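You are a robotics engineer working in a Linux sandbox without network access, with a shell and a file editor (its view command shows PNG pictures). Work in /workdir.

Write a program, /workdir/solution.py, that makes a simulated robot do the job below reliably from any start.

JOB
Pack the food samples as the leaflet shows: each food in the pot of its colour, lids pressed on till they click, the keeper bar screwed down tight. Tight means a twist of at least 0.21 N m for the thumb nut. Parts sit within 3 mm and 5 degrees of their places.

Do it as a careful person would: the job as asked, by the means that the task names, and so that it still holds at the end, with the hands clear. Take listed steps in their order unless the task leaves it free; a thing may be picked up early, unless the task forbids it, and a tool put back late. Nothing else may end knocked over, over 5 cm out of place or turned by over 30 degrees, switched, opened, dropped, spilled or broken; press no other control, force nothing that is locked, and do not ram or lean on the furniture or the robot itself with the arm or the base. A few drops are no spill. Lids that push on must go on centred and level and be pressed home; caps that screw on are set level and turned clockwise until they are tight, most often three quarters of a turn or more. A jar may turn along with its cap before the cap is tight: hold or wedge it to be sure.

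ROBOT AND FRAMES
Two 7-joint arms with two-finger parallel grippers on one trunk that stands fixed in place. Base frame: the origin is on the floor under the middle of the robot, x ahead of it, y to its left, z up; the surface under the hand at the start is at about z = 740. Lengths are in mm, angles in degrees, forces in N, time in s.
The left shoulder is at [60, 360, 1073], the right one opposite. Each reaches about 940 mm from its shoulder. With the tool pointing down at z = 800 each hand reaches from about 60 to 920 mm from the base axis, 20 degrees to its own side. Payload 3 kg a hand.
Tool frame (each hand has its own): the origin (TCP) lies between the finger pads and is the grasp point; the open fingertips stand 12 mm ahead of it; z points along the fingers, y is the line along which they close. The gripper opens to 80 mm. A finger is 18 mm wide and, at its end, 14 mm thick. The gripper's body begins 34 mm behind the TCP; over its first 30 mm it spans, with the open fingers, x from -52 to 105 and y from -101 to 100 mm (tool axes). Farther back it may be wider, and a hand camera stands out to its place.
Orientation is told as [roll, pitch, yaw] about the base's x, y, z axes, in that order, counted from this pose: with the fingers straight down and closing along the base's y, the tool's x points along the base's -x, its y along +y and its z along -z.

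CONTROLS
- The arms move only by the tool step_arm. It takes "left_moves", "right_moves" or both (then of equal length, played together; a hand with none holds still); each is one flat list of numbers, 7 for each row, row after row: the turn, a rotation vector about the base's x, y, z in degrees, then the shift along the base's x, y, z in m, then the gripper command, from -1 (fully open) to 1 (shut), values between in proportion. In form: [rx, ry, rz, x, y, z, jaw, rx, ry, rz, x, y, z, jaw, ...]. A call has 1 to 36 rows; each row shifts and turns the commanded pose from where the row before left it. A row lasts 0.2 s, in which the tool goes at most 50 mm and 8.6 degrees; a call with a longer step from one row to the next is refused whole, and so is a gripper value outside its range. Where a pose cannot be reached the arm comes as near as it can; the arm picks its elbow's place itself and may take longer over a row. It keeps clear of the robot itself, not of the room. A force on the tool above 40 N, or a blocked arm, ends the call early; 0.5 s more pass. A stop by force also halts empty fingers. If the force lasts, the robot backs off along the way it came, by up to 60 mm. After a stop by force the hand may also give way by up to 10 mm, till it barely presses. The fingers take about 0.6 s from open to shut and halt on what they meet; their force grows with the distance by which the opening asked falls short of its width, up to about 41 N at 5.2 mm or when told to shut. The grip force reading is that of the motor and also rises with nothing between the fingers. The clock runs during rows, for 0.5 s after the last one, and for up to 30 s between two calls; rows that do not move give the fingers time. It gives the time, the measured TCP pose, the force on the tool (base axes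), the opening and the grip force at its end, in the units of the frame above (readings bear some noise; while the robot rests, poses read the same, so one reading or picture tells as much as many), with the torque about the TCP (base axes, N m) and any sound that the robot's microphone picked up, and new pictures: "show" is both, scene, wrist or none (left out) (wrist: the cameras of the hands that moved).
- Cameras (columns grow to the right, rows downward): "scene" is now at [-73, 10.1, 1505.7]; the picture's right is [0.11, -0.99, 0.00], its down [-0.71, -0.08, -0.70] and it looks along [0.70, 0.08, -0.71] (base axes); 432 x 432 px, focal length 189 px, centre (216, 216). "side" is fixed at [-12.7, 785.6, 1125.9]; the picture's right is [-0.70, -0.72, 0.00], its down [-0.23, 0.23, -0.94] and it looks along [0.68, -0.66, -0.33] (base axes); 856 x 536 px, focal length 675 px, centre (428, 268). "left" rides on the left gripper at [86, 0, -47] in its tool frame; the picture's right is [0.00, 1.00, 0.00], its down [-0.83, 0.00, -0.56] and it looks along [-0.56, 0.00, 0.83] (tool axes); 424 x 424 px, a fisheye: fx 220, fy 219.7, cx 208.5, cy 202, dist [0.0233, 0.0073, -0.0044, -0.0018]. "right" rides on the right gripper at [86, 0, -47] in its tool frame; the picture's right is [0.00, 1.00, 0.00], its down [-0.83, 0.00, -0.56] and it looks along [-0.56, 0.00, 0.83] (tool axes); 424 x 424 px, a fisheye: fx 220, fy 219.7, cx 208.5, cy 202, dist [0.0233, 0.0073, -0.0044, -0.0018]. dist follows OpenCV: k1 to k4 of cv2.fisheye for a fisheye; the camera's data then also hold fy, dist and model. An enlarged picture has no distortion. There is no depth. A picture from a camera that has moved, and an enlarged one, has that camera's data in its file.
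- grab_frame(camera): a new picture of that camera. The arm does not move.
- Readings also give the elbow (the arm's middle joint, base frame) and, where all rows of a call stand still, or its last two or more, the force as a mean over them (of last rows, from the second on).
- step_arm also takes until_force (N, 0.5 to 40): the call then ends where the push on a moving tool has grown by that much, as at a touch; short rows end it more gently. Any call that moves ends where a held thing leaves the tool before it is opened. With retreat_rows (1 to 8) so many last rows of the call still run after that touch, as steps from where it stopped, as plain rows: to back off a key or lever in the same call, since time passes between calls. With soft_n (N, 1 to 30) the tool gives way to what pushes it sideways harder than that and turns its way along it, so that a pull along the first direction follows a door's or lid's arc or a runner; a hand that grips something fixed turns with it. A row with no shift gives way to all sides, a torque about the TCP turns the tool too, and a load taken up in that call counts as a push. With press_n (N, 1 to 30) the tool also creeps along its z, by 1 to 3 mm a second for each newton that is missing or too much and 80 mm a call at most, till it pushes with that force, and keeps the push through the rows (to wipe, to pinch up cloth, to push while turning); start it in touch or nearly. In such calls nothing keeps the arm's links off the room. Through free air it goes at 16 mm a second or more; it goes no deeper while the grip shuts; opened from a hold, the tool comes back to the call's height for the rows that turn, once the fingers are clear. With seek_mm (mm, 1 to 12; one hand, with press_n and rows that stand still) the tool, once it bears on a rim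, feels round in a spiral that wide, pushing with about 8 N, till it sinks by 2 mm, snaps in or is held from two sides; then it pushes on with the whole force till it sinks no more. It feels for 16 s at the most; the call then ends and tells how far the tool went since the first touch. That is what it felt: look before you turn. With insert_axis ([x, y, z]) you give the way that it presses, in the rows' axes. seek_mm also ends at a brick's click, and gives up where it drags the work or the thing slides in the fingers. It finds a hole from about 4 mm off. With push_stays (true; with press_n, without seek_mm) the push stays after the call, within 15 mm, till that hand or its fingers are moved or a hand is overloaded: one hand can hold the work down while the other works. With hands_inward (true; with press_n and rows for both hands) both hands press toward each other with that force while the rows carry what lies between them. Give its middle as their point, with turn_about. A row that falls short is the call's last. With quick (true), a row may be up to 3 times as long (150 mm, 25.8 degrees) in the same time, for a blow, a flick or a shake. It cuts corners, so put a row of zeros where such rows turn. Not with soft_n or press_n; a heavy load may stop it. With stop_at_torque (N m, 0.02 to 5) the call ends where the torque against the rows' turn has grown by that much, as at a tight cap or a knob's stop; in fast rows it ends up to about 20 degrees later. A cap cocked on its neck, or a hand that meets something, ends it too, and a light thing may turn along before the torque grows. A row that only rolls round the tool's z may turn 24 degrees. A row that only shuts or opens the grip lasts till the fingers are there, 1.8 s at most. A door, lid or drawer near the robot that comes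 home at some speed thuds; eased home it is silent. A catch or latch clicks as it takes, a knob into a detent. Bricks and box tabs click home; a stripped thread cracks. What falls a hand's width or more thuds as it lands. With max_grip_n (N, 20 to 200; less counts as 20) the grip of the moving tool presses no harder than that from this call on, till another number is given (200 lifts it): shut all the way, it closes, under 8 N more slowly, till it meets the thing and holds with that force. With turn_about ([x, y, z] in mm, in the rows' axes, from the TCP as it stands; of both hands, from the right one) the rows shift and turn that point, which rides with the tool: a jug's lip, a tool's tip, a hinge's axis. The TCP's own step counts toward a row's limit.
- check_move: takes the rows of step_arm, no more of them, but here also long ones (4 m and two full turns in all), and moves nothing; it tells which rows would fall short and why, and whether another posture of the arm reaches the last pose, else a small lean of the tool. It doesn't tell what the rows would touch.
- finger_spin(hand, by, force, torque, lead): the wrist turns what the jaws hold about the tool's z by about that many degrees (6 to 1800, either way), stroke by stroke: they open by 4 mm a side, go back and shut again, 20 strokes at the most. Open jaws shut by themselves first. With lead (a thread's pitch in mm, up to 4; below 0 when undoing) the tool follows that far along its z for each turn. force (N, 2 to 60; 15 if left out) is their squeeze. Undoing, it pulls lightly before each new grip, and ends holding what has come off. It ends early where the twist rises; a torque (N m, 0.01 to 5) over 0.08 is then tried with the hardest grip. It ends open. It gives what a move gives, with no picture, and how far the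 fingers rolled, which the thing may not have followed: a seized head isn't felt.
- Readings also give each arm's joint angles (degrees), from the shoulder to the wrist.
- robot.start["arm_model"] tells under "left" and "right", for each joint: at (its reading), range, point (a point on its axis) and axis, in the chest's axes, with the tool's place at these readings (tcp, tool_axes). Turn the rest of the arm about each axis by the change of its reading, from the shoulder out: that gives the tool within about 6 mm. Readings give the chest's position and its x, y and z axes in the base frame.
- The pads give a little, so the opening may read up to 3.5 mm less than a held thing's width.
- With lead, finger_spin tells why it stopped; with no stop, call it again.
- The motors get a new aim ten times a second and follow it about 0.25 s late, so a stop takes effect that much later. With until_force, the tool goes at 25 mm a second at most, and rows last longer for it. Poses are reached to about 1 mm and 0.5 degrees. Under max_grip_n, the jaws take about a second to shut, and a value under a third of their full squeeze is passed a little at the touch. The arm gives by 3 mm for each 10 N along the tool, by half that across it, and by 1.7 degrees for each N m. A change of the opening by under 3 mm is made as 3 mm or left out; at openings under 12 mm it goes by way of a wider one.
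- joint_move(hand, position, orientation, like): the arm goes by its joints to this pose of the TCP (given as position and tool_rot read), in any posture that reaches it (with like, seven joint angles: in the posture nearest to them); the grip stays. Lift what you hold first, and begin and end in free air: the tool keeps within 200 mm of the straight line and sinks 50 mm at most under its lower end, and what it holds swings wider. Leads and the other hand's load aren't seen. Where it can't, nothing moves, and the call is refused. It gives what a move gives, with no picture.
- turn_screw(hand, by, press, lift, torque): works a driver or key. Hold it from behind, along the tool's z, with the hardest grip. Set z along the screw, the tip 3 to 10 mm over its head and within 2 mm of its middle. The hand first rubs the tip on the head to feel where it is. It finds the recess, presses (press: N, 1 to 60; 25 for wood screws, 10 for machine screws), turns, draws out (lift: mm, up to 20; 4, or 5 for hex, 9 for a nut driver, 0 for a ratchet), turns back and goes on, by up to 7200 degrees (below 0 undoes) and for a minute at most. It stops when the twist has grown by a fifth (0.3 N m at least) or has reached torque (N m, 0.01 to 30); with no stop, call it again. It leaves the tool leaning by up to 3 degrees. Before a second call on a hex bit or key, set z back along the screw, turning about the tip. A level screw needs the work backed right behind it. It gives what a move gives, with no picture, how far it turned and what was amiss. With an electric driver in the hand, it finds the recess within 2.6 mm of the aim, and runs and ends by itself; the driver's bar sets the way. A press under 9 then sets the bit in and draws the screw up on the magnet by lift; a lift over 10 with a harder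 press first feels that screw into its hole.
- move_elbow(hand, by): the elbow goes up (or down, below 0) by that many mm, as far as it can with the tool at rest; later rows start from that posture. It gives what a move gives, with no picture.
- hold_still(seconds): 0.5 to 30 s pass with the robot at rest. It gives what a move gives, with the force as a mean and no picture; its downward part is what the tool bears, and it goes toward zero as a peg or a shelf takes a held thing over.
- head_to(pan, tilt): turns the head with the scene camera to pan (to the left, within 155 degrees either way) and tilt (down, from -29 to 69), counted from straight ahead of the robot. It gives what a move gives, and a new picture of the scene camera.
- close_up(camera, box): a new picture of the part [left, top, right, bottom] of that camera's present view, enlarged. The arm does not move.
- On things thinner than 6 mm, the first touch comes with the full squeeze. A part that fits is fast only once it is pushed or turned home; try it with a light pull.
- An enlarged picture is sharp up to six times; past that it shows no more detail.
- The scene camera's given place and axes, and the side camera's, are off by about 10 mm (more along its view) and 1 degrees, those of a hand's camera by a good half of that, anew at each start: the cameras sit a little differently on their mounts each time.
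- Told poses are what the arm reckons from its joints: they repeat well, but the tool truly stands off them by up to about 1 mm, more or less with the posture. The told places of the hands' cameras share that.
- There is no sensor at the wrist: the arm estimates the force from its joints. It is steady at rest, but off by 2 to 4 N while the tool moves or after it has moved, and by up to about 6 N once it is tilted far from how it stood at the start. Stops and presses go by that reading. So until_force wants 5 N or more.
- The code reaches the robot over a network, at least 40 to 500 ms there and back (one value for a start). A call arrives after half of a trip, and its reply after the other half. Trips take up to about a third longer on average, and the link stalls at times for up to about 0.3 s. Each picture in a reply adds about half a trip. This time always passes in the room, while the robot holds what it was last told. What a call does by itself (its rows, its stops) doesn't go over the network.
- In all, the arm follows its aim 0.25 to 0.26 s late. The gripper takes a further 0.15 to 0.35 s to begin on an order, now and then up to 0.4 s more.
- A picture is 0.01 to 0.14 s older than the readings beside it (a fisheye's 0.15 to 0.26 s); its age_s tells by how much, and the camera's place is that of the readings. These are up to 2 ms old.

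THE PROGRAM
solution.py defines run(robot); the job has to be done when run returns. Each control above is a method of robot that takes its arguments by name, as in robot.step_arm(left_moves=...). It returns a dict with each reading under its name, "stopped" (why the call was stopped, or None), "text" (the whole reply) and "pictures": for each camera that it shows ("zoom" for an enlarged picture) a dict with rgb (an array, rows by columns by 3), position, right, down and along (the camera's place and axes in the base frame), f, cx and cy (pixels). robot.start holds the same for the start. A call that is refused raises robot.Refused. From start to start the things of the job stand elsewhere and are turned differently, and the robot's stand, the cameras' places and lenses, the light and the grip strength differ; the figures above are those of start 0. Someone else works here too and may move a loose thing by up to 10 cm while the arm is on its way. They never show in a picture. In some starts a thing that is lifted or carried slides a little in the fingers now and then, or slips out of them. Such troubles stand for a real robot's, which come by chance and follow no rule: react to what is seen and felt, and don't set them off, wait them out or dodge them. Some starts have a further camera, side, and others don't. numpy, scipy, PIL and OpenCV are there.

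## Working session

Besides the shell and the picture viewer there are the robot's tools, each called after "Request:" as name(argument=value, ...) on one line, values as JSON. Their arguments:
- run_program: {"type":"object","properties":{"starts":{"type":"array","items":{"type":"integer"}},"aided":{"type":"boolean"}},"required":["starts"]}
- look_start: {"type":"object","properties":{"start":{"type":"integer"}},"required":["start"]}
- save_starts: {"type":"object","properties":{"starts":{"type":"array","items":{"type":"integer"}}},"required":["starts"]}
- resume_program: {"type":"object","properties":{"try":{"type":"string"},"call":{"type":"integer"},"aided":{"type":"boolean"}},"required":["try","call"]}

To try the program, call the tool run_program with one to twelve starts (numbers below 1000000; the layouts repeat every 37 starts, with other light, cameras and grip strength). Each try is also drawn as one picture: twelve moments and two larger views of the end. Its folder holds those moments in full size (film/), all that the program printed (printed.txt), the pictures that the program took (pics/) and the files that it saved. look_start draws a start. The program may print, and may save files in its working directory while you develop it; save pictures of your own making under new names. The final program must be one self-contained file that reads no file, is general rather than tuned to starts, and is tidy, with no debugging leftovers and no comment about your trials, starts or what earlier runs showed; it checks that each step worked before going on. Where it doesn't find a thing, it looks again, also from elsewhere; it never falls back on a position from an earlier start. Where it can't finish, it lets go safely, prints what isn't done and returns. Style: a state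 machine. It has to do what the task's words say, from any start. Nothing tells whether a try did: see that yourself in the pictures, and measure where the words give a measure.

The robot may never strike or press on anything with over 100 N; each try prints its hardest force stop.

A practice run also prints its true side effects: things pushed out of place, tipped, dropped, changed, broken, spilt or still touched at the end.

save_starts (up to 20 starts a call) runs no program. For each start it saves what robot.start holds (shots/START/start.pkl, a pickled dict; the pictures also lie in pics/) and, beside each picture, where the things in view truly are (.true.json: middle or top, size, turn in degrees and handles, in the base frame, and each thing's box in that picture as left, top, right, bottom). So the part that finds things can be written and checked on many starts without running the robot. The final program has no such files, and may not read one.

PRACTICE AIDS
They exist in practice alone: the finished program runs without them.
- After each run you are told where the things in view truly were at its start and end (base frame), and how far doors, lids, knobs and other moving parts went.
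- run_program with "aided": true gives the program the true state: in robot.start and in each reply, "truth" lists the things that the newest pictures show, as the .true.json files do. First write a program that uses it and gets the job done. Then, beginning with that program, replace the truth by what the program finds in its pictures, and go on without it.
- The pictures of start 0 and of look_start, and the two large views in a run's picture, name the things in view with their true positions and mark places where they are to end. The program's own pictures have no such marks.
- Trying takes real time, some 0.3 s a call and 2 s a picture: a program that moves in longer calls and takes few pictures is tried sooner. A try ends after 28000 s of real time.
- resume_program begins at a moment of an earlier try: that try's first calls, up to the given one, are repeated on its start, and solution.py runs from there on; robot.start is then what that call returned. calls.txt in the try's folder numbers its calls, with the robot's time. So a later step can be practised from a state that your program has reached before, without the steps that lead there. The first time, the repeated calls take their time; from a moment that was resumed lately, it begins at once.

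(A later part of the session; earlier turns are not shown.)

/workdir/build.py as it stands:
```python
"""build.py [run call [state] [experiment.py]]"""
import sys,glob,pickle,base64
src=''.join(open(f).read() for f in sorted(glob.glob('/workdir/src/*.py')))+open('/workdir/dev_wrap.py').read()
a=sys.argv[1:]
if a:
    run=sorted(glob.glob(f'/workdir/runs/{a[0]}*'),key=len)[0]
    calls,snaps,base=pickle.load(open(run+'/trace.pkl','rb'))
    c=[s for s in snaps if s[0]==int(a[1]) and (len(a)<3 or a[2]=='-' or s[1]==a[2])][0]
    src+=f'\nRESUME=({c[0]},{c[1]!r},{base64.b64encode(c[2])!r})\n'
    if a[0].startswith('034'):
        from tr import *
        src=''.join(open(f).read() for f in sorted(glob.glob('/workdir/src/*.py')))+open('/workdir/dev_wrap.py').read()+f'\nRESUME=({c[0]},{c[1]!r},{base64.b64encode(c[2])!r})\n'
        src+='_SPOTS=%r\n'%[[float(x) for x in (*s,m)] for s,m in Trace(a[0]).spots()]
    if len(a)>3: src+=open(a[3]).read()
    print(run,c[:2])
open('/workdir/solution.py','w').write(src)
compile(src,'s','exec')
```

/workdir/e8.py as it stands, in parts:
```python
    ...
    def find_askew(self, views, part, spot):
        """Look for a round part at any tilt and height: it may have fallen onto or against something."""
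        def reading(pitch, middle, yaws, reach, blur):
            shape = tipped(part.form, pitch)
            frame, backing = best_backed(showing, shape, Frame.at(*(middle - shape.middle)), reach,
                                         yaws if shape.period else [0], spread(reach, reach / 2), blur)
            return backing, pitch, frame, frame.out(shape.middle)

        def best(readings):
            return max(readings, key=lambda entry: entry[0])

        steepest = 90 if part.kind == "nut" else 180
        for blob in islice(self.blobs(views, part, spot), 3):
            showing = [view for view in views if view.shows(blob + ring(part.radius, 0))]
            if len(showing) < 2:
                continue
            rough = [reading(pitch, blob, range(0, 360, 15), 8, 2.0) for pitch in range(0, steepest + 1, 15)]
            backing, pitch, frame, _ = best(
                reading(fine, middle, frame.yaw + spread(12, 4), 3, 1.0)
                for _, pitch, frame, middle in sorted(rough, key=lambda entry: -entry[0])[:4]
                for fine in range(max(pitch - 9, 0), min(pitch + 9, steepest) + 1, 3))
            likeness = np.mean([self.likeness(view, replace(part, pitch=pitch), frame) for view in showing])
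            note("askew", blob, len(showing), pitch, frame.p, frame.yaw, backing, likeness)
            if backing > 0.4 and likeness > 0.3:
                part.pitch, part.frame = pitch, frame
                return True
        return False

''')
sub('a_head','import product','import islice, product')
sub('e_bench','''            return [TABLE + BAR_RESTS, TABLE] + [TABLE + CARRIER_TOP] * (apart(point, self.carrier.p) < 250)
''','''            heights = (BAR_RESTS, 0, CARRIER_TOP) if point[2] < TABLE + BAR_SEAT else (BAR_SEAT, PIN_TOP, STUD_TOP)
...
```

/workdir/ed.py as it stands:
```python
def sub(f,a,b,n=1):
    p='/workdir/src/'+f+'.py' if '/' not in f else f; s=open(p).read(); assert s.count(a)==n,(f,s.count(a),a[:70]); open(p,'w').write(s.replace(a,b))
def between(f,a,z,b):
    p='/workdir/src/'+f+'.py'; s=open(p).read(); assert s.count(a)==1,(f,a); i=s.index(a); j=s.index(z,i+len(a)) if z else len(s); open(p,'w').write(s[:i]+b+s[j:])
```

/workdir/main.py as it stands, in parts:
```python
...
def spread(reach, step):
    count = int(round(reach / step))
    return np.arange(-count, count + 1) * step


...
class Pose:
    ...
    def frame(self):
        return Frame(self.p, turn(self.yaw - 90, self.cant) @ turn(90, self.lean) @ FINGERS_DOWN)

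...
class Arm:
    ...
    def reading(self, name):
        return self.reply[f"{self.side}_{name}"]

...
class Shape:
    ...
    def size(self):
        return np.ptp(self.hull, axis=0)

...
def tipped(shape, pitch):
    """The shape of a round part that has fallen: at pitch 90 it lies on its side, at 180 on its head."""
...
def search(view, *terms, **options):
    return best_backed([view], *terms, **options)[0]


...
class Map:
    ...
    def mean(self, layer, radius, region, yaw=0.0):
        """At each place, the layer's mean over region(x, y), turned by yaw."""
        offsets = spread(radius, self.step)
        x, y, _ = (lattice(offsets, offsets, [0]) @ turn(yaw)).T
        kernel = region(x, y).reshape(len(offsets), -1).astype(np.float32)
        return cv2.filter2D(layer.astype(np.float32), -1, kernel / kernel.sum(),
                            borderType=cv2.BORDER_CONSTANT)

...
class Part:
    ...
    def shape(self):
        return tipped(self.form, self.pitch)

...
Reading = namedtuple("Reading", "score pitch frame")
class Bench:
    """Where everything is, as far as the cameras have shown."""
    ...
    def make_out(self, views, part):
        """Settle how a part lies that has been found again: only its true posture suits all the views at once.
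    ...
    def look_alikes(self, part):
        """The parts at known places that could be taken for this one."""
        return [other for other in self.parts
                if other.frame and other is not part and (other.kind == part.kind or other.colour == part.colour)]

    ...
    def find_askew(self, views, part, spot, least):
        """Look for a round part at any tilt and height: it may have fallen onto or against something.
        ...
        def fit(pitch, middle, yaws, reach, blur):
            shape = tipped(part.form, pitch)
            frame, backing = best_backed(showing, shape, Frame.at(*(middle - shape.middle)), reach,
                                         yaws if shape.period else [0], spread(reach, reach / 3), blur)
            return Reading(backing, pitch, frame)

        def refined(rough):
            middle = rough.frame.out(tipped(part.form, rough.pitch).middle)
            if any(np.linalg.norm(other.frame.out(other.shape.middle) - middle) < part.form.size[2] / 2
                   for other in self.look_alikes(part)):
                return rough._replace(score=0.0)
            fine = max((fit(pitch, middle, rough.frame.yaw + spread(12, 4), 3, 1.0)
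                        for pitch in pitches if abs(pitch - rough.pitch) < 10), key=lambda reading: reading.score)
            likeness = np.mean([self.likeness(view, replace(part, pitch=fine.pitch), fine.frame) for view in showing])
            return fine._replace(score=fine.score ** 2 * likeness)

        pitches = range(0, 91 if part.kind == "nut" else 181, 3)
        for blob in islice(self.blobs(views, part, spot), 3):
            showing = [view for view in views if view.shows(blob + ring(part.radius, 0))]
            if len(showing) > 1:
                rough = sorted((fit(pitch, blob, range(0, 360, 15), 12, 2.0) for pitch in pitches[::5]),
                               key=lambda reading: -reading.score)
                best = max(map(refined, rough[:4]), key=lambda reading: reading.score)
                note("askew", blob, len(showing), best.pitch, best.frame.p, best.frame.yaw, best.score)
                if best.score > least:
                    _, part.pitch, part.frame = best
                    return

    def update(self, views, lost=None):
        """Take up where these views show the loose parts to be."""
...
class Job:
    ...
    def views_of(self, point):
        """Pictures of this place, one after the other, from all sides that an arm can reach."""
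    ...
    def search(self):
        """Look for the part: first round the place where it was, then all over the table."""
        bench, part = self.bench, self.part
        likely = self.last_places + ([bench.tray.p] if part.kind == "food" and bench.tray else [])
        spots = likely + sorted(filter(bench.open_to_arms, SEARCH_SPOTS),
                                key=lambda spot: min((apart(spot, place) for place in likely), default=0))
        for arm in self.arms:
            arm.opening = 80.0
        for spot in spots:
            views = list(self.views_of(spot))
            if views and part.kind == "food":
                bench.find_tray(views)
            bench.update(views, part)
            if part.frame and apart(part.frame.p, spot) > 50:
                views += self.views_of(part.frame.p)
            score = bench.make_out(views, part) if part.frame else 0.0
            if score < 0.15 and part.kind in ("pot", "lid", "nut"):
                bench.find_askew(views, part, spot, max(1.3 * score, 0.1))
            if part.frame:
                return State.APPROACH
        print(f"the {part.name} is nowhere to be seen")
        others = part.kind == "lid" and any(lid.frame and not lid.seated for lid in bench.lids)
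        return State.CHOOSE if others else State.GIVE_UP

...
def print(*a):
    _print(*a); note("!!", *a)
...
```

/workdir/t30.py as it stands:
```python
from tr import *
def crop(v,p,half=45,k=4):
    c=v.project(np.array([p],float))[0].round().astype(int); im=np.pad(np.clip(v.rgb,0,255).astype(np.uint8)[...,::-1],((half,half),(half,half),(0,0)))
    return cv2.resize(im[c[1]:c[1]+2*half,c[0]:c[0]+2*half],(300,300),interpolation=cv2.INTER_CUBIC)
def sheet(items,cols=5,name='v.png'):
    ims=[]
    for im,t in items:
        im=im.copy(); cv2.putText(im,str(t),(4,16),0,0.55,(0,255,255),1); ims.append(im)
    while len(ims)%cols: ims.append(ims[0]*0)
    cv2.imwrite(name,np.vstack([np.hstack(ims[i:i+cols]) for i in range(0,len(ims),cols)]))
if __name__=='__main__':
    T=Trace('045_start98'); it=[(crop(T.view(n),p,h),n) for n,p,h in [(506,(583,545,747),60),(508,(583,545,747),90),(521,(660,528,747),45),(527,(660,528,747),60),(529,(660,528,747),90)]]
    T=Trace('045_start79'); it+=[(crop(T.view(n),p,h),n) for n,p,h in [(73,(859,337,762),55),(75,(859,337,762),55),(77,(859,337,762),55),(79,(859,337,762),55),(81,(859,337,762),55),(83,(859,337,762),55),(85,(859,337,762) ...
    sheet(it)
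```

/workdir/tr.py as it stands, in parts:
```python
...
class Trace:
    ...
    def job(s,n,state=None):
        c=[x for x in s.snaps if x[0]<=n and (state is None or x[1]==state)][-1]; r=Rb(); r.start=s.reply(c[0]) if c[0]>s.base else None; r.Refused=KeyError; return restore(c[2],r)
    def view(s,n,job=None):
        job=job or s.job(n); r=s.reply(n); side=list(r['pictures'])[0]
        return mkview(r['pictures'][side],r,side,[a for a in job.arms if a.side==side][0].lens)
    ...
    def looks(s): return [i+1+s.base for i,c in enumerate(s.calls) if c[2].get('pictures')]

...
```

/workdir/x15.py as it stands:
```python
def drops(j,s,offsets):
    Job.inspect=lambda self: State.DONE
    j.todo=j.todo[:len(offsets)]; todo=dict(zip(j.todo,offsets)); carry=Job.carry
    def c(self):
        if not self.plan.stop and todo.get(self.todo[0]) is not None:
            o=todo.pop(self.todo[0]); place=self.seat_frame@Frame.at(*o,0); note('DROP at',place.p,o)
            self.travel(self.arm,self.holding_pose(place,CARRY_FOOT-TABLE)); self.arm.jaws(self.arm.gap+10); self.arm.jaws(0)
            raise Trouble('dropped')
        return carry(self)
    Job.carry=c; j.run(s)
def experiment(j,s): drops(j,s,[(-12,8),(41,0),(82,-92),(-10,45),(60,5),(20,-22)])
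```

View /workdir/v.png

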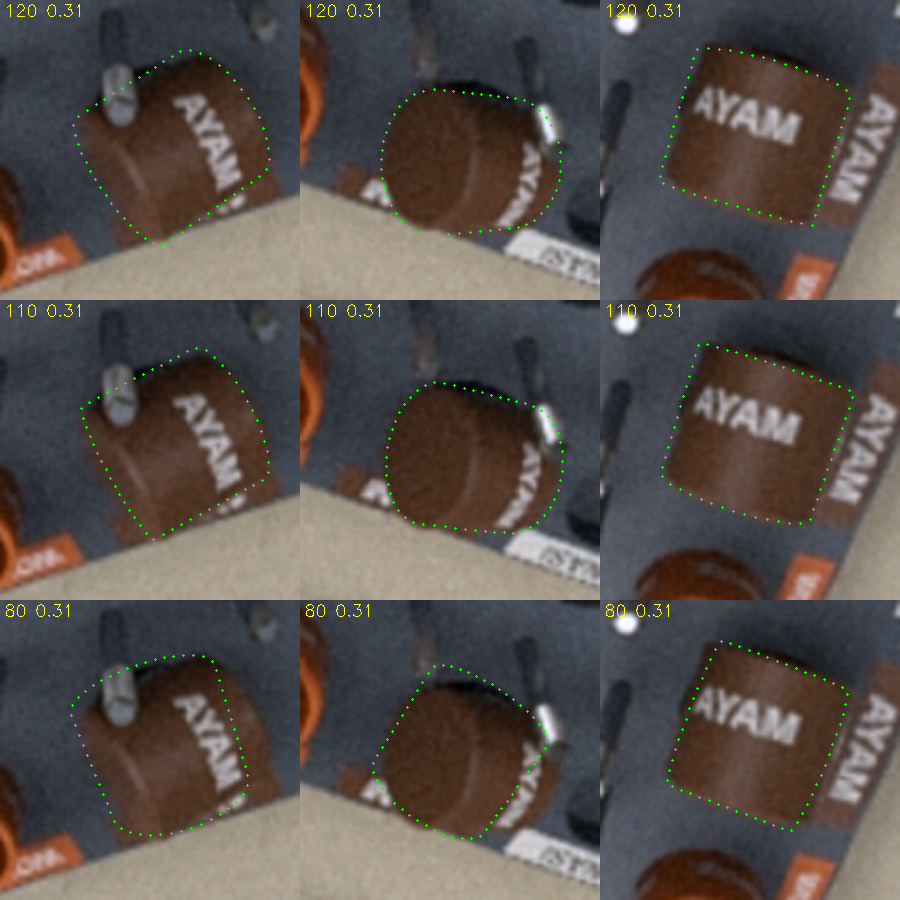

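```bash
cd /workdir && sed -n 48,141p src/c_view.py; grep -h "askew" runs/06[2-8]*/log.txt | awk '{print $0}' | head -40
```

```text
    def mount(self, error):
        self.eye = self.told @ Frame(error[:3], Rotation.from_rotvec(error[3:6], degrees=True).as_matrix())
        self.scale = self.focal * (1 + error[6] / 100)

    def refresh(self):
        """Take up the lens's present data and mask what the hand itself hides."""
        self.mount(self.lens.error)
        self.clear = np.zeros(self.raw.shape[:2], np.uint8)
        cv2.circle(self.clear, tuple(int(c) for c in self.centre), FISHEYE_RADIUS, 1, -1)
        self.clear[:3] = self.clear[:, :3] = self.clear[:, -3:] = 0
        for low, high in finger_boxes(self.gap):
            self.hide(self.tool.out(lattice(*zip(low, high))))
        body = self.project(self.tool.out(lattice([21], np.linspace(-130, 130, 27), [-33])))
        height, width = self.clear.shape
        cv2.fillPoly(self.clear, [np.vstack([body, [width, height], [0, height]]).astype(np.int32)], 0)
        self.rgb = self.raw if self.lens.gain is None else self.raw * self.lens.gain
        self.smooth, self.tensors = cv2.GaussianBlur(self.rgb, (0, 0), 0.7), {}
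        rgb, seen = self.colours(lattice(np.arange(500, 900, 10), self.eye.p[1] + spread(250, 10), [TABLE]))
        table = rgb[seen & tinted(rgb, "table"), 0]
        if self.lens.gain is not None and len(table) > 100:
            exposure = float(np.clip(np.median(table) / TABLE_COLOUR[0], 0.7, 1.4))
            self.rgb, self.smooth = self.rgb / exposure, self.smooth / exposure

    def paint(self, mask, cloud, value):
        """Fill in the outline of a convex body, with a narrow margin."""
        hull = cv2.convexHull(self.project(cloud).round().astype(np.int32))
        cv2.fillConvexPoly(mask, hull, value)
        cv2.polylines(mask, [hull], True, value, 3)

    def hide(self, cloud):
        self.paint(self.clear, cloud, 0)

    def project(self, points):
        q = self.eye.into(points)
        r = np.maximum(np.hypot(q[..., 0], q[..., 1]), 1e-9)
        angle = np.minimum(np.arctan2(r, q[..., 2]), 1.45)
        square, k = angle * angle, self.bend
        bent = angle * (1 + square * (k[0] + square * (k[1] + square * (k[2] + square * k[3]))))
        return q[..., :2] * (bent / r)[..., None] * self.scale + self.centre

    @staticmethod
    def read(image, pixels, mode=cv2.INTER_LINEAR):
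        grid = pixels.astype(np.float32).reshape(len(pixels), -1, 2)
        return cv2.remap(image, grid, None, mode).reshape(pixels.shape[:-1] + image.shape[2:])

    def sees(self, pixels):
        return self.read(self.clear, pixels, cv2.INTER_NEAREST) > 0

    def shows(self, cloud):
        """Whether this body is near and in plain sight."""
        return self.sees(self.project(cloud)).all() and np.linalg.norm(cloud.mean(0) - self.eye.p) < 450

    def colours(self, points):
        """Colours at these points, and whether each is in sight."""
        pixels = self.project(points)
        return self.read(self.smooth, pixels), self.sees(pixels)

    def directions(self, points, tangents):
        """Pixels of edge points, with the directions along and across the edge."""
        pixels = self.project(points)
        along = unit(self.project(points + 0.3 * tangents) - pixels)
        return pixels, along, along[:, ::-1] * [1, -1]

    def edge_score(self, points, tangents, shifts, blur):
        """For each shift: how well the picture's edges back these points, and how many are seen."""
        if blur not in self.tensors:
            gy, gx = np.gradient(cv2.GaussianBlur(self.rgb, (0, 0), blur) * blur, axis=(0, 1))
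            self.tensors[blur] = np.dstack([(gx * gx).sum(2), (gx * gy).sum(2), (gy * gy).sum(2)])
        _, _, across = self.directions(points, tangents)
        pixels = self.project(points + shifts[:, None])
        tensor, seen = self.read(self.tensors[blur], pixels), self.sees(pixels)
        power = (tensor * np.stack([across[:, 0] ** 2, 2 * across.prod(1), across[:, 1] ** 2], 1)).sum(2)
        rest = tensor[..., 0] + tensor[..., 2] - power
        edge = np.maximum(np.sqrt(np.maximum(power, 0)) - 1.5 * np.sqrt(np.maximum(rest, 0)), 0)
        return (edge / (edge + 7.0) * seen).sum(1), seen.sum(1)

    def edges(self, points, tangents, reach):
        """The nearest clear edge across each point: its pixel, normal and contrast (0: unseen)."""
        pixels, along, across = self.directions(points, tangents)
        offsets = spread(reach + 1.25, 0.25)
        line = pixels[:, None] + across[:, None] * offsets[:, None]
        profile = sum(self.read(self.smooth, line + along[:, None] * side) for side in (-1, 0, 1)) / 3
        contrast = np.linalg.norm(profile[:, 6:] - profile[:, :-6], axis=2)
        offsets, rows = offsets[3:-3], np.arange(len(points))
        inner = contrast[:, 2:-2]
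        peak = (inner >= contrast[:, 1:-3]) & (inner >= contrast[:, 3:-1])
        weight = peak * np.sqrt(inner) * np.exp(-(offsets[2:-2] / reach) ** 2)
        best = weight.argmax(1) + 2
        a, b, c = (contrast[rows, best + k] for k in (-2, 0, 2))
        fine = np.clip(0.25 * (a - c) / np.minimum(a - 2 * b + c, -1e-6), -0.5, 0.5)
        found = pixels + across * (offsets[best] + fine)[:, None]
        return found, across, np.where(self.sees(pixels), np.maximum(b * peak.any(1), 1e-3), 0.0)

   [333] askew [704.57  92.17 760.  ] 3 150 [707.61  89.12 739.29] 173.00 0.25
   [431] askew [637.   73.6 796. ] 3 6 [634.26  66.74 792.85] 67.00 0.19
   [513] askew [646.72 162.43 788.  ] 3 39 [645.28 159.61 764.61] -97.00 0.15
   [589] askew [563.2  41.7 788. ] 3 39 [566.    40.28 764.11] 8.00 0.16
   [687] askew [539.3 175.6 784. ] 3 36 [536.32 177.12 765.11] -139.00 0.24
   [858] askew [600.3  80.5 816. ] 3 3 [599.02  79.22 809.47] -8.00 0.22
   [81] askew [754.56 -19.2  776.  ] 3 0 [742.27 -13.04 748.9 ] -0.00 0.11
   [89] askew [754.27 -21.04 772.  ] 3 0 [741.96 -14.89 748.9 ] -0.00 0.11
   [98] askew [745.96 -14.89 788.  ] 3 21 [740.15 -10.47 748.4 ] -83.00 0.15
   [107] askew [744.15 -18.47 788.  ] 3 21 [739.79  -9.68 748.4 ] -79.00 0.11
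   [138] askew [746.86 -13.47 788.  ] 3 21 [739.55 -10.53 748.4 ] -75.00 0.15
```

```bash
cd /workdir && cat src/f_plan.py
```

```text
# ---------------------------------------------------------------- planning

# tips: height of the fingertips over the part's foot; spare: how much wider than the part the jaws open
Grip = namedtuple("Grip", "tips spare force")
GRIPS = {"pot": Grip(29.5, 16, 25), "food": Grip(9.5, 17, None), "lid": Grip(2.5, 14, 200),
         "bar": Grip(3.0, 16, 200), "nut": Grip(6.5, 14, 30)}
LEANS = (0, 6, -6, 12, -12, 18, -18, 24, -24, 30, 36, 42)
RIGHTING_LEANS = (0, -12, 12, -21, 24, -27, -30, -36, 36, 48, 54, 57, 60)
SKEWS = (0, 12, -12, 24, -24, 32, -32)          # of the jaws, for a far bar or a part that is hemmed in
CANTS = (21, 27, 30)                            # for taking a pot by its wall
WALL_OPENING = 54.0
HOVER = 100.0           # the camera looks from this far behind a grasp
CARRY_FOOT = TABLE + STUD_TOP + 16
RELEASE_SPARE = 8.0
RELAY_COST = 12.0
FULL_STRETCH = 11.0     # how much nearer to its limits an arm goes for a part that it can get in no other way
DETOURS = ((0, 0), (0, 50), (70, 0), (70, 50), (-80, 0), (-80, 50), (150, 0), (150, 60), (-160, 50),
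           (250, 60), (250, 150))       # by how much a way is drawn in toward the shoulder, and raised

Stance = namedtuple("Stance", "cost pose")
Plan = namedtuple("Plan", "cost arm pick place stop")    # stop: where it is set down on the way, or None


def clearance(pose, gap, cloud, load=None):
    """Distance between the cloud and the hand, with what it carries: (part, its frame in the tool's)."""
    frame = pose.frame
    near = cloud[(np.abs(cloud[:, :2] - pose.p[:2]) < 230).all(1) & (cloud[:, 2] > pose.p[2] - 90)]
    boxes = np.array(BODY_BOXES + finger_boxes(gap), float)
    body = boxes[:len(BODY_BOXES)] * frame.axes[2]
    least = min(pose.p[2] + body.min(1).sum(1).min() - TABLE - 4, 50.0)
    pairs = [(frame.into(near), boxes)]
    if load:
        hull = load[0].shape.hull
        pairs.append(((frame @ load[1]).into(near), np.array([[hull.min(0), hull.max(0)]])))
    for points, bounds in pairs if len(near) else ():
        outside = np.maximum(np.maximum(bounds[:, 0] - points[:, None], points[:, None] - bounds[:, 1]), 0)
        least = min(least, np.sqrt((outside * outside).sum(2).min()))
    return float(least)


def grasp_pose(part, frame, yaw, lean, cant=0.0):
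    """The pose in which the jaws take the part, as it stands at this frame."""
    if cant:                                # the far finger dips behind the near wall of a pot
        pose, side = Pose(frame.p + 45 * UP, yaw, lean, cant), np.sign(cant)
        return replace(pose, p=pose.frame.out([0, side * (2.5 - WALL_OPENING / 2), 8 - FINGERTIP])
                       - side * 19.5 * turn(yaw)[:, 1])
    tilt, tips = np.radians(lean), GRIPS[part.kind].tips
    if part.slanting:
        tips = max(part.height / 2 - 3, tips)
    elif part.upset and part.pitch < 180:   # by its round side, or else by its faces
        tips = part.height / 2 - 8 if abs(wrap(yaw - frame.yaw, 180)) < 45 else part.height - 14
    height = tips + FINGERTIP * np.cos(tilt) + 9 * abs(np.sin(tilt))
    return Pose(frame.p + height * UP + 7 * np.sin(tilt) * turn(yaw)[:, 0], yaw, lean)


def level_pose(held, place, yaw):
    """The pose in which a part, held like this in the tool frame, stands level at the place."""
    lean = float(np.degrees(np.arctan2(held.axes[0, 2], -held.axes[2, 2])))
    return Pose(place - Pose(np.zeros(3), yaw, lean).frame.out(held.p), yaw, lean)


def grip_width(part, frame, yaw):
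    skew = turn(yaw - frame.yaw)
    if part.kind == "bar":
        return (2 * part.radius + 14 * abs(skew[1, 0])) / abs(skew[0, 0])
    return float(np.ptp(part.shape.hull @ skew[:, 1]))


def grip_opening(part, frame, pose):
    return WALL_OPENING if pose.cant else min(grip_width(part, frame, pose.yaw) + GRIPS[part.kind].spare, 80.0)


def turned_over(part, held, lean):
    """A held round part's pitch, and its frame in the tool's, once the tool has this lean."""
    tool = Pose(np.zeros(3), 0, lean).frame
    middle, axis = (tool @ held).out(part.shape.middle), (tool @ held).axes @ part.shape.axis
    pitch = int(round(np.degrees(np.arctan2(np.hypot(axis[0], axis[1]), axis[2]))))
    frame = Frame.at(*(middle - tipped(part.form, pitch).middle), np.degrees(np.arctan2(axis[1], axis[0])))
    return pitch, tool.inverse() @ frame


class Planner:
    """Chooses arms, grasps and ways."""

    def __init__(self, bench, arms):
        self.bench, self.arms = bench, arms
        self.failed = []        # (arm, pose) in which the present step has gone wrong

    def rate(self, arm, pose, gap, cloud, lean_cost, spare=0.0):
        """The cost of working in this pose; None if it is out of reach or too tight."""
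        ways = [pose.backed(HOVER), pose.raised(60)]
        if not all(arm.reaches(p, spare) for p in [pose] + ways):
            return None
        room = min(clearance(p, gap, cloud) for p in [pose, pose.backed(15), pose.backed(40)] + ways)
        if room < (1.5 if spare else 2.5):
            return None
        failures = sum(other is arm and apart(old.p, pose.p) < 30 and abs(old.yaw - pose.yaw) < 25
                       and abs(old.lean - pose.lean) < 9 for other, old in self.failed)
        return (lean_cost * abs(pose.lean) + 30 * max(1 - room / 12, 0) ** 2 + 0.01 * abs(arm.roll(pose))
                + 15 * failures)

    def picks(self, arm, part, frame, lean, cloud, skews=(0,), spare=0.0):
        """The ways to take the part with this lean.  With spare, the arm may go nearer to its limits."""
        period = 180 if part.kind == "bar" or part.slanting else 90 if part.shape.period else 15
        stances = []
        for yaw in (yaw for skew in skews for yaw in arm.yaws(frame.p, frame.yaw + skew, period)):
            pose, width = grasp_pose(part, frame, yaw, lean), grip_width(part, frame, yaw)
            cost = self.rate(arm, pose, grip_opening(part, frame, pose), cloud, 0.3, spare)
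            if cost is not None:
                askew = (2.0 if part.kind == "bar" else 0.6) * abs(width - 2 * part.radius)
                stances.append(Stance(cost + askew, pose))
        return stances

    def wall_picks(self, arm, pot, cloud):
        """The last resort for a pot that stands too far off, or too near the leaflet, to get the jaws round it."""
        stances = []
        for side, swing, cant in product((1, -1), spread(48, 6), CANTS):
            pose = grasp_pose(pot, pot.frame, arm.bearing(pot.frame.p) + swing - 90 * side, 0, side * cant)
            cost = self.rate(arm, pose, WALL_OPENING, cloud, 0, FULL_STRETCH)
            if cost is not None:
                stances.append(Stance(cost + 50 + 0.1 * (cant + abs(swing)), pose))
        return stances

    def places(self, arm, part, seat, lean, cloud):
        """The ways to put the part on its seat with this lean."""
        stances = []
        for yaw in arm.yaws(seat.p, seat.yaw, 180 if part.kind == "bar" else 10):
            pose = grasp_pose(part, seat, yaw, lean)
            if part.kind == "nut" and (lean or abs(arm.roll(pose) - arm.roll_range.mean()) > 50):
                continue
            cost = self.rate(arm, pose, 2 * part.radius + RELEASE_SPARE, cloud, 0.4 if part.kind == "food" else 1.0)
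            if cost is not None:
                stances.append(Stance(cost, pose))
        return stances

    @staticmethod
    def pair(arm, part, frame, seat, picks, places):
        """The best plan out of these picks and places."""
        def cost(pick, place):
            swing = place.pose.yaw - pick.pose.yaw
            askew = part.shape.period and abs(wrap(frame.yaw + swing - seat.yaw, part.shape.period)) > 1
            return pick.cost + place.cost + 0.01 * (abs(swing) + abs(pick.pose.yaw - arm.pose.yaw)) + 5 * askew

        plans = [Plan(cost(pick, place), arm, pick.pose, place.pose, None) for pick in picks for place in places]
        return min(plans, key=lambda plan: plan.cost, default=None)

    def direct(self, part, frame, seat, cloud, places):
        best = None
        for (arm, lean), stances in places.items():
            if best is None or min(stance.cost for stance in stances) + 0.3 * abs(lean) < best.cost:
                plan = self.pair(arm, part, frame, seat, self.picks(arm, part, frame, lean, cloud), stances)
                if plan and (best is None or plan.cost < best.cost):
                    best = plan
        return best

    def free_spots(self, part, cloud):
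        """Empty places to set the part down on, the near and roomy ones first.  Food stays on its tray."""
        bench = self.bench
        if part.kind == "food" and bench.tray:
            spots = [(spot, np.inf) for spot in bench.tray.out(lattice(spread(84, 21), spread(44, 22), [TRAY_FLOOR]))]
            cloud = cloud[cloud[:, 2] > TABLE + TRAY_SIZE[2] + 1]
        else:
            spots = bench.spots
        yaws = part.frame.yaw + np.arange(0, 180, 45 if part.kind == "bar" else 180)
        (wanted, weight), rated = (110, 10) if part.pitch else (40, 4), []
        for frame, margin in ((Frame.at(*spot, yaw), margin) for spot, margin in spots for yaw in yaws):
            gaps = np.maximum(np.abs(frame.into(cloud)) - part.shape.size / 2, 0)
            room = min(np.hypot(gaps[:, 0], gaps[:, 1]).min(), margin - 10)
            if room > 20:
                rated.append((apart(frame.p, part.frame.p) - weight * min(room, wanted), frame))
        return [frame for _, frame in sorted(rated, key=lambda entry: entry[0])]

    def relay(self, part, seat, cloud, places, limit=np.inf, spare=0.0):
        """A plan that first takes the part to a spot from which it can be seated well."""
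        skews = SKEWS if part.kind == "bar" else (0,) if part.shape.period else (0, 3, 6, 9, 12)
        picks = {(arm, lean): self.picks(arm, part, part.frame, lean, cloud, skews, spare)
                 for lean in LEANS for arm in self.arms}
        for arm in self.arms if spare and part.kind == "pot" else ():
            picks[arm, 0] += self.wall_picks(arm, part, cloud)
        picks = {key: sorted(stances, key=lambda stance: stance.cost)[:4] for key, stances in picks.items() if stances}
        order = sorted(picks, key=lambda key: picks[key][0].cost)[:4]
        easiest = min(stance.cost for stances in places.values() for stance in stances)
        good = {key: stances for key, stances in places.items() if min(s.cost for s in stances) < easiest + 3}
        best, found = None, 0
        for stop in self.free_spots(part, cloud) if order else ():
            onward = self.direct(part, stop, seat, cloud, good)
            for arm, lean in order if onward else ():
                landings = self.picks(arm, part, stop, lean, cloud)
                plan = self.pair(arm, part, part.frame, stop, picks[arm, lean], landings)
                cost = plan.cost - 0.3 * abs(lean) + onward.cost + RELAY_COST if plan else np.inf
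                found += bool(plan)
                if cost < (best.cost if best else limit):
                    best = plan._replace(cost=cost, stop=stop)
            if found > 24:
                break
        return best

    def put_down(self, arm, part, held, yaw, spots, cloud):
        """The pose and the spot for setting down a part that is held like this; None if there are none."""
        def cost(pose):
            mouth = (pose.frame @ held).yaw - arm.bearing(pose.p) - 180     # a lying pot is to face the arm
            rating = self.rate(arm, pose, 2 * part.radius + 2 * RELEASE_SPARE, cloud, 0)
            return np.inf if rating is None else (rating + 0.01 * abs(pose.yaw - yaw)
                                                  + 0.05 * abs(wrap(mouth)) * (part.pitch > 45))

        for spot in spots:
            first = spot.yaw - (level_pose(held, spot.p, 0).frame @ held).yaw
            pose = min((level_pose(held, spot.p, yaw) for yaw in
                        arm.yaws(spot.p, first, 180 if part.kind == "bar" else 30)), key=cost)
            if cost(pose) < 10:
                return pose, spot
        return None

    def righting(self, part):
        """A plan that takes an upset part to a free spot, turned toward upright as far as the room allows."""
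        cloud, options = self.bench.obstacles(part), []
        for arm, lean in product(self.arms, RIGHTING_LEANS):
            picks = self.picks(arm, part, part.frame, lean, cloud, *((SKEWS, 1.0) if part.slanting else ()))
            for pick in sorted(picks, key=lambda pick: pick.cost)[:4]:
                for last_lean in RIGHTING_LEANS:
                    pitch, held = turned_over(part, pick.pose.frame.inverse() @ part.frame, last_lean)
                    tilt = wrap(pitch, 90)      # what is left for it to fall by when it is let go
                    on_edge = part.kind == "lid" and pitch - tilt == 90
                    if abs(tilt) < (7 if on_edge else 34) and pitch - tilt <= part.pitch:
                        cost = pick.cost + 0.3 * abs(last_lean) + pitch - tilt + abs(tilt)
                        options.append((cost, arm, pick.pose, replace(part, pitch=pitch), held))
        spots = self.free_spots(part, cloud)[:40:2]
        for cost, arm, pick, turned, held in sorted(options, key=lambda option: option[0])[:30]:
            landing = self.put_down(arm, turned, held, pick.yaw, spots, cloud)
            if landing:
                return Plan(cost, arm, pick, *landing)
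        return None

    def plan(self, part, seat, beneath):
        """How to bring the part to its seat, or at least nearer to it.  beneath: what it is put on."""
        if part.upset:
            return self.righting(part)
        cloud, above = self.bench.obstacles(part), self.bench.obstacles(part, *beneath)
        places = {(arm, lean): self.places(arm, part, seat, lean, above) for lean in LEANS for arm in self.arms}
        places = {key: stances for key, stances in places.items() if stances}
        if not places:
            return None
        best = self.direct(part, part.frame, seat, cloud, places)
        easiest = min(stance.cost for stances in places.values() for stance in stances)
        if best is None or best.cost > easiest + RELAY_COST + 4:
            best = self.relay(part, seat, cloud, places, best.cost if best else np.inf) or best
        return best or self.relay(part, seat, cloud, places, spare=FULL_STRETCH)

    def follow(self, plan, part):
        """The plan with its grasp set on the part's newest frame; None if that grasp will not do."""
        yaw = plan.pick.yaw
        if part.shape.period:
            skews = SKEWS if part.kind == "bar" or part.slanting else (0,)
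            yaw += min((wrap(part.frame.yaw + skew - yaw, 90) for skew in skews), key=abs)
        pose = grasp_pose(part, part.frame, yaw, plan.pick.lean, plan.pick.cant)
        rating = self.rate(plan.arm, pose, grip_opening(part, part.frame, pose), self.bench.obstacles(part),
                           0, FULL_STRETCH + 2)
        if rating is None or apart(pose.p, plan.pick.p) > 15:
            return None
        return plan._replace(pick=pose)

    def delivery(self, plan, part, held, place, beneath):
        """The yaw at which the part, held like this, is best put on the place; None if none will do."""
        cloud, planned = self.bench.obstacles(part, *beneath), plan.place.yaw
        if part.kind == "bar":
            askew = place.yaw - (level_pose(held, place.p, planned).frame @ held).yaw
            yaws = plan.arm.yaws(place.p, planned + askew, 180)
        else:
            yaws = plan.arm.yaws(place.p, planned, 10)
        return next((yaw for yaw in sorted(yaws, key=lambda yaw: abs(yaw - planned)) if self.rate(
            plan.arm, level_pose(held, place.p, yaw), plan.arm.gap + RELEASE_SPARE, cloud, 0, 3) is not None), None)

    def lay_by(self, plan, part, held):
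        """The plan changed to putting the held part down on a free spot; None if none is in reach."""
        cloud = self.bench.obstacles(part)
        landing = self.put_down(plan.arm, part, held, plan.arm.pose.yaw, self.free_spots(part, cloud), cloud)
        return landing and Plan(plan.cost, plan.arm, plan.pick, *landing)

    def pressing(self, lid):
        """A plan whose pose sets the shut fingertips on the middle of a seated lid; None if there is none."""
        cloud = self.bench.obstacles(*self.bench.lids, *self.bench.pots.values())
        top, plans = lid.frame.p + (lid.height + 1) * UP, []
        for arm, lean in product(self.arms, LEANS[:8]):
            for yaw in arm.yaws(top, 0, 15):
                pose = Pose(top, yaw, lean).backed(FINGERTIP).raised(9 * abs(np.sin(np.radians(lean))))
                cost = self.rate(arm, pose, 0, cloud, 1.0)
                if cost is not None:
                    plans.append(Plan(cost + 0.01 * apart(arm.pose.p, top), arm, pose, pose, None))
        return min(plans, key=lambda plan: plan.cost, default=None)

    def vantage(self, arm, point, height, swing=0.0, lean=0.0):
        """A pose that high over the point from which the arm's camera sees it; None if there is none."""
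        bearing, tilt, cloud = arm.bearing(point), np.radians(lean), self.bench.obstacles()
        camera = Pose(np.zeros(3), 0, lean).frame.out(CAMERA)
        ahead = -camera[0] - (height + camera[2]) * np.tan(np.radians(22) - tilt)
        for back in (*range(0, 240, 20), -20, -40, -60):
            pose = Pose(point + height * UP + ahead * turn(bearing + swing)[:, 0] - back * turn(bearing)[:, 0],
                        bearing + swing, lean)
            if arm.reaches(pose) and clearance(pose, 80, cloud) > 25:
                return pose
        return None

    def route(self, arm, goal, load=None):
        """Poses by way of which the arm gets to the goal through free air."""
        cloud = self.bench.obstacles(*(load[:1] if load else ()))
        gap = max(arm.gap, arm.opening)
        needed = min(14.0, *(clearance(pose, gap, cloud, load) - 1 for pose in (arm.pose, goal)))
        spare = 5 if arm.reaches(arm.pose, 5) and arm.reaches(goal, 5) else 16

        for share, (back, rise) in product((1.0, 0.5), DETOURS):     # share: of the lean that is kept on the way
            ways = [arm.drawn_in(replace(end, lean=share * end.lean), back).raised(rise)
                    for end in (arm.pose, goal) if back or rise] + [goal]
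            poses = [pose for a, b in zip([arm.pose] + ways, ways) for pose in a.steps_to(b, 20, 8)]
            if all(arm.reaches(pose, spare) for pose in poses) and all(
                    clearance(pose, gap, cloud, load) > max(needed, 0.5) for pose in poses):
                return ways
        return None
```

```bash
cd /workdir && cat > e12.py <<'E'
from ed import *
sub('e_bench','''            return Reading(backing, pitch, frame)

        def refined(rough):
            middle = rough.frame.out(tipped(part.form, rough.pitch).middle)
            if any(np.linalg.norm(other.frame.out(other.shape.middle) - middle) < part.form.size[2] / 2
                   for other in self.look_alikes(part)):
                return rough._replace(score=0.0)
            fine = max((fit(pitch, middle, rough.frame.yaw + spread(12, 4), 3, 1.0)
                        for pitch in pitches if abs(pitch - rough.pitch) < 10), key=lambda reading: reading.score)
            likeness = np.mean([self.likeness(view, replace(part, pitch=fine.pitch), fine.frame) for view in showing])
            return fine._replace(score=fine.score ** 2 * likeness)
''','''            likeness = np.mean([self.likeness(view, replace(part, pitch=pitch), frame) for view in showing])
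            taken = any(np.linalg.norm(other.frame.out(other.shape.middle) - frame.out(shape.middle))
                        < part.form.size[2] / 2 for other in self.look_alikes(part))
            return Reading(0.0 if taken else backing ** 2 * likeness ** (1 / blur), pitch, frame)

        def refined(rough):
            middle = rough.frame.out(tipped(part.form, rough.pitch).middle)
            return max((fit(pitch, middle, rough.frame.yaw + spread(12, 4), 3, 1.0)
                        for pitch in pitches if abs(pitch - rough.pitch) < 10), key=lambda reading: reading.score)
''')
sub('g_job','''        for spot in spots:
            views = list(self.views_of(spot))''','''        for spot, least in [*product(spots, [0.1]), *product(likely, [0.05])]:
            views = list(self.views_of(spot))''')
sub('g_job','''max(1.3 * score, 0.1))''','''max(1.3 * score * bool(part.frame), least))''')
sub('g_job','''"""Look for the part: first round the place where it was, then all over the table."""''','''"""Look for the part round the place where it was, then all over the table, then for a faint sign of it."""''')
E
python3 e12.py && python3 build.py && cat > t73.py <<'E'
from t30 import *
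from builtins import print
import time,re,main
from multiprocessing import Pool
cases=[]
for f in sorted(glob.glob('runs/06[2-9]*/log.txt')):
    ns=sorted({int(re.search(r'\[(\d+)\]',l).group(1)) for l in open(f) if ' askew ' in l})
    cases+=[(f.split('/')[1],n) for n in ns]
def one(c):
    run,n=c; T=Trace(run); k=[x[0] for x in T.snaps if x[1]=='SEARCH' and x[0]<=n][-1]
    j=T.job(n,'SEARCH'); p=j.part; ns=[m for m in T.looks() if k<m<=n][-3:]; vs=[T.view(m,j) for m in ns]
    out=[]
    main.note=lambda *a: out.append(a) if a[0]=='askew' else None
    Bench.find_askew.__globals__['note']=main.note
    t=time.time(); j.bench.update(vs,p); s=j.bench.make_out(vs,p) if p.frame else 0; j.bench.find_askew(vs,p,j.last_places[0],max(1.3*s*bool(p.frame),0.1))
    old=[l.strip() for l in open(f'runs/{run}/log.txt') if f'[{n}] askew' in l]
    return run,n,p.name,old,[(a[3],a[4].round(),round(a[5]),round(a[6],3)) for a in out],round(time.time()-t)
with Pool(4) as P:
    for r in P.imap(one,cases[:15]): print(*r[:3],r[5]); print('    old',r[3]); print('    new',r[4])
E
python3 t73.py 2>&1 | sed 's/np.float64//g; s/array//g'
```

```text
067_start192 333 lid 17
    old ['[333] askew [704.57  92.17 760.  ] 3 150 [707.61  89.12 739.29] 173.00 0.25']
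    new [(147, ([708.,  89., 739.]), 169, (0.236))]
067_start192 431 lid 19
    old ['[431] askew [637.   73.6 796. ] 3 6 [634.26  66.74 792.85] 67.00 0.19']
    new [(0, ([634.,  67., 794.]), 0, (0.219))]
067_start192 513 lid 18
    old ['[513] askew [646.72 162.43 788.  ] 3 39 [645.28 159.61 764.61] -97.00 0.15']
    new [(39, ([645., 160., 765.]), -97, (0.151))]
067_start192 589 lid 16
    old ['[589] askew [563.2  41.7 788. ] 3 39 [566.    40.28 764.11] 8.00 0.16']
    new [(36, ([567.,  40., 764.]), 8, (0.176))]
067_start192 687 lid 20
    old ['[687] askew [539.3 175.6 784. ] 3 36 [536.32 177.12 765.11] -139.00 0.24']
    new [(36, ([536., 177., 765.]), -135, (0.247))]
067_start192 858 thumb nut 7
    old ['[858] askew [600.3  80.5 816. ] 3 3 [599.02  79.22 809.47] -8.00 0.22']
    new [(6, ([599.,  79., 809.]), 8, (0.224))]
068_start171 81 orange pot 16
    old ['[81] askew [754.56 -19.2  776.  ] 3 0 [742.27 -13.04 748.9 ] -0.00 0.11']
    new [(21, ([740., -11., 747.]), -75, (0.265))]
068_start171 89 orange pot 18
    old ['[89] askew [754.27 -21.04 772.  ] 3 0 [741.96 -14.89 748.9 ] -0.00 0.11']
    new [(21, ([739., -10., 748.]), -79, (0.267))]
068_start171 98 orange pot 18
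    old ['[98] askew [745.96 -14.89 788.  ] 3 21 [740.15 -10.47 748.4 ] -83.00 0.15']
    new [(21, ([739., -11., 748.]), -75, (0.294))]
068_start171 107 orange pot 18
    old ['[107] askew [744.15 -18.47 788.  ] 3 21 [739.79  -9.68 748.4 ] -79.00 0.11']
    new [(21, ([740., -10., 747.]), -71, (0.267))]
068_start171 138 orange pot 16
    old ['[138] askew [746.86 -13.47 788.  ] 3 21 [739.55 -10.53 748.4 ] -75.00 0.15']
    new [(21, ([740.,  -9., 747.]), -78, (0.297))]
069_start171 81 orange pot 18
    old ['[81] askew [742.56 -11.2  780.  ] 3 21 [739.52 -11.2  748.4 ] -75.00 0.27']
    new [(21, ([740., -11., 748.]), -75, (0.266))]
069_start171 144 brown pot 30
    old ['[144] askew [746.7  74.  772. ] 3 141 [743.81  79.87 737.97] 60.00 0.07', '[144] askew [738.7  -6.  776. ] 3 18 [743.21 -10.51 740.25] 158.00 0.20']
    new [(144, ([742.,  77., 739.]), 60, (0.076)), (174, ([767.,  88., 715.]), -135, (0.034)), (141, ([727.,  80., 766.]), -18, (0.024))]
069_start171 172 brown pot 16
    old ['[172] askew [570.16 437.58 768.  ] 3 6 [567.06 434.47 739.42] 78.00 0.31']
    new [(6, ([567., 434., 739.]), 78, (0.31))]
069_start171 199 brown pot 12
    old ['[199] askew [762.61 630.02 780.  ] 3 6 [759.67 628.5  741.42] -53.00 0.28']
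    new [(6, ([760., 629., 741.]), -53, (0.278))]
```

```bash
cd /workdir && cat > e13.py <<'E'
from ed import *
sub('e_bench','backing ** 2 * likeness ** (1 / blur), pitch','backing ** 2 * likeness, pitch')
sub('e_bench','map(refined, rough[:4])','map(refined, rough[:6])')
E
python3 e13.py && python3 build.py && sed -i 's/cases\[:15\]/cases[:13]/' t73.py && python3 t73.py 2>&1 | sed 's/np.float64//g; s/array//g' | grep -v old
```

```text
067_start192 333 lid 13
    new [(147, ([708.,  89., 739.]), 169, (0.236))]
067_start192 431 lid 21
    new [(0, ([634.,  67., 794.]), 0, (0.219))]
067_start192 513 lid 20
    new [(39, ([645., 160., 765.]), -97, (0.151))]
067_start192 589 lid 21
    new [(36, ([567.,  40., 764.]), 8, (0.176))]
067_start192 687 lid 21
    new [(36, ([536., 177., 765.]), -135, (0.247))]
067_start192 858 thumb nut 9
    new [(6, ([599.,  79., 809.]), 8, (0.224))]
068_start171 81 orange pot 18
    new [(21, ([740., -11., 747.]), -75, (0.265))]
068_start171 89 orange pot 17
    new [(21, ([739., -10., 748.]), -79, (0.267))]
068_start171 98 orange pot 18
    new [(21, ([739., -11., 748.]), -75, (0.294))]
068_start171 107 orange pot 16
    new [(21, ([740., -10., 747.]), -71, (0.267))]
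068_start171 138 orange pot 16
    new [(21, ([740.,  -9., 747.]), -78, (0.297))]
069_start171 81 orange pot 17
    new [(21, ([740., -11., 748.]), -75, (0.266))]
069_start171 144 brown pot 25
    new [(114, ([738.,  78., 748.]), 86, (0.091)), (174, ([767.,  88., 715.]), -135, (0.034)), (141, ([727.,  80., 766.]), -18, (0.024))]
```

```bash
cd /workdir && python3 build.py 059_start171 37 CHOOSE x15.py
```

```text
/workdir/runs/059_start171 (37, 'CHOOSE')
```

Request:
resume_program(try="runs/059_start171", call=37)

```text
start 171: the program ran to its end; ended at 1358 s after 591 calls; force stops 0; side effects: none; picture: runs/070_start171/film.png
truly, at the start (base frame, mm): sample carrier middle [694.0, 76.0, 782.0], turned -91.0 degrees; white sample pot middle [858.0, 456.0, 762.0], turned 36.0 degrees; rice ball middle [546.0, -304.0, 756.0], turned -72.0 degrees; brown sample pot middle [511.0, 353.0, 762.0], turned -134.0 degrees; chicken bite middle [610.0, -227.0, 755.0], turned -58.0 degrees; orange sample pot middle [928.0, 344.0, 762.0], turned 12.0 degrees; carrot round middle [535.0, -160.0, 755.0], turned -86.0 degrees; yellow sample pot middle [882.0, 243.0, 762.0], turned 2.0 degrees; small corn round middle [541.0, -232.0, 754.0], turned -79.0 degrees; green sample pot middle [769.0, 473.0, 762.0], turned 82.0 degrees; chayote cube middle [605.0, -155.0, 755.0], turned -65.0 degrees; red sample pot middle [812.0, 362.0, 762.0], turned -68.0 degrees; watermelon cube middle [616.0, -299.0, 755.0], turned -51.0 degrees; keeper bar middle [741.0, -178.0, 757.0], turned -88.0 degrees; pot lid middle [605.0, 560.0, 747.0], turned 31.0 degrees; pot lid middle [483.0, 249.0, 747.0], turned -13.0 degrees
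truly, at the end (base frame, mm): sample carrier middle [694.0, 76.0, 782.0], turned -91.0 degrees; white sample pot middle [742.0, 156.0, 769.0], turned 82.0 degrees; rice ball middle [546.0, -304.0, 756.0], turned -72.0 degrees; brown sample pot middle [740.0, 75.0, 769.0], turned 47.0 degrees; chicken bite middle [610.0, -227.0, 755.0], turned -58.0 degrees; orange sample pot middle [739.0, -7.0, 769.0], turned 37.0 degrees; carrot round middle [535.0, -160.0, 755.0], turned -86.0 degrees; yellow sample pot middle [649.0, 158.0, 769.0], turned -4.0 degrees; small corn round middle [541.0, -232.0, 754.0], turned -79.0 degrees; green sample pot middle [649.0, 77.0, 769.0], turned 116.0 degrees; chayote cube middle [605.0, -155.0, 755.0], turned -65.0 degrees; red sample pot middle [646.0, -5.0, 769.0], turned -90.0 degrees; watermelon cube middle [616.0, -299.0, 755.0], turned -51.0 degrees; keeper bar middle [741.0, -178.0, 757.0], turned -88.0 degrees; pot lid middle [605.0, 560.0, 747.0], turned 31.0 degrees; pot lid middle [483.0, 249.0, 747.0], turned -13.0 degrees
carry: dropped
check: the orange pot is not in its place
carry: dropped
approach: no arm can bring the brown pot to its place
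approach: no arm can bring the brown pot to its place
approach: no arm can bring the brown pot to its place
approach: no arm can bring the brown pot to its place
approach: no arm can bring the brown pot to its place
approach: no arm can bring the brown pot to its place
carry: dropped
carry: dropped
carry: dropped
approach: no arm can bring the green pot to its place
approach: the green pot is not where it was
seat: the green pot does not come to rest in its place
carry: dropped
```

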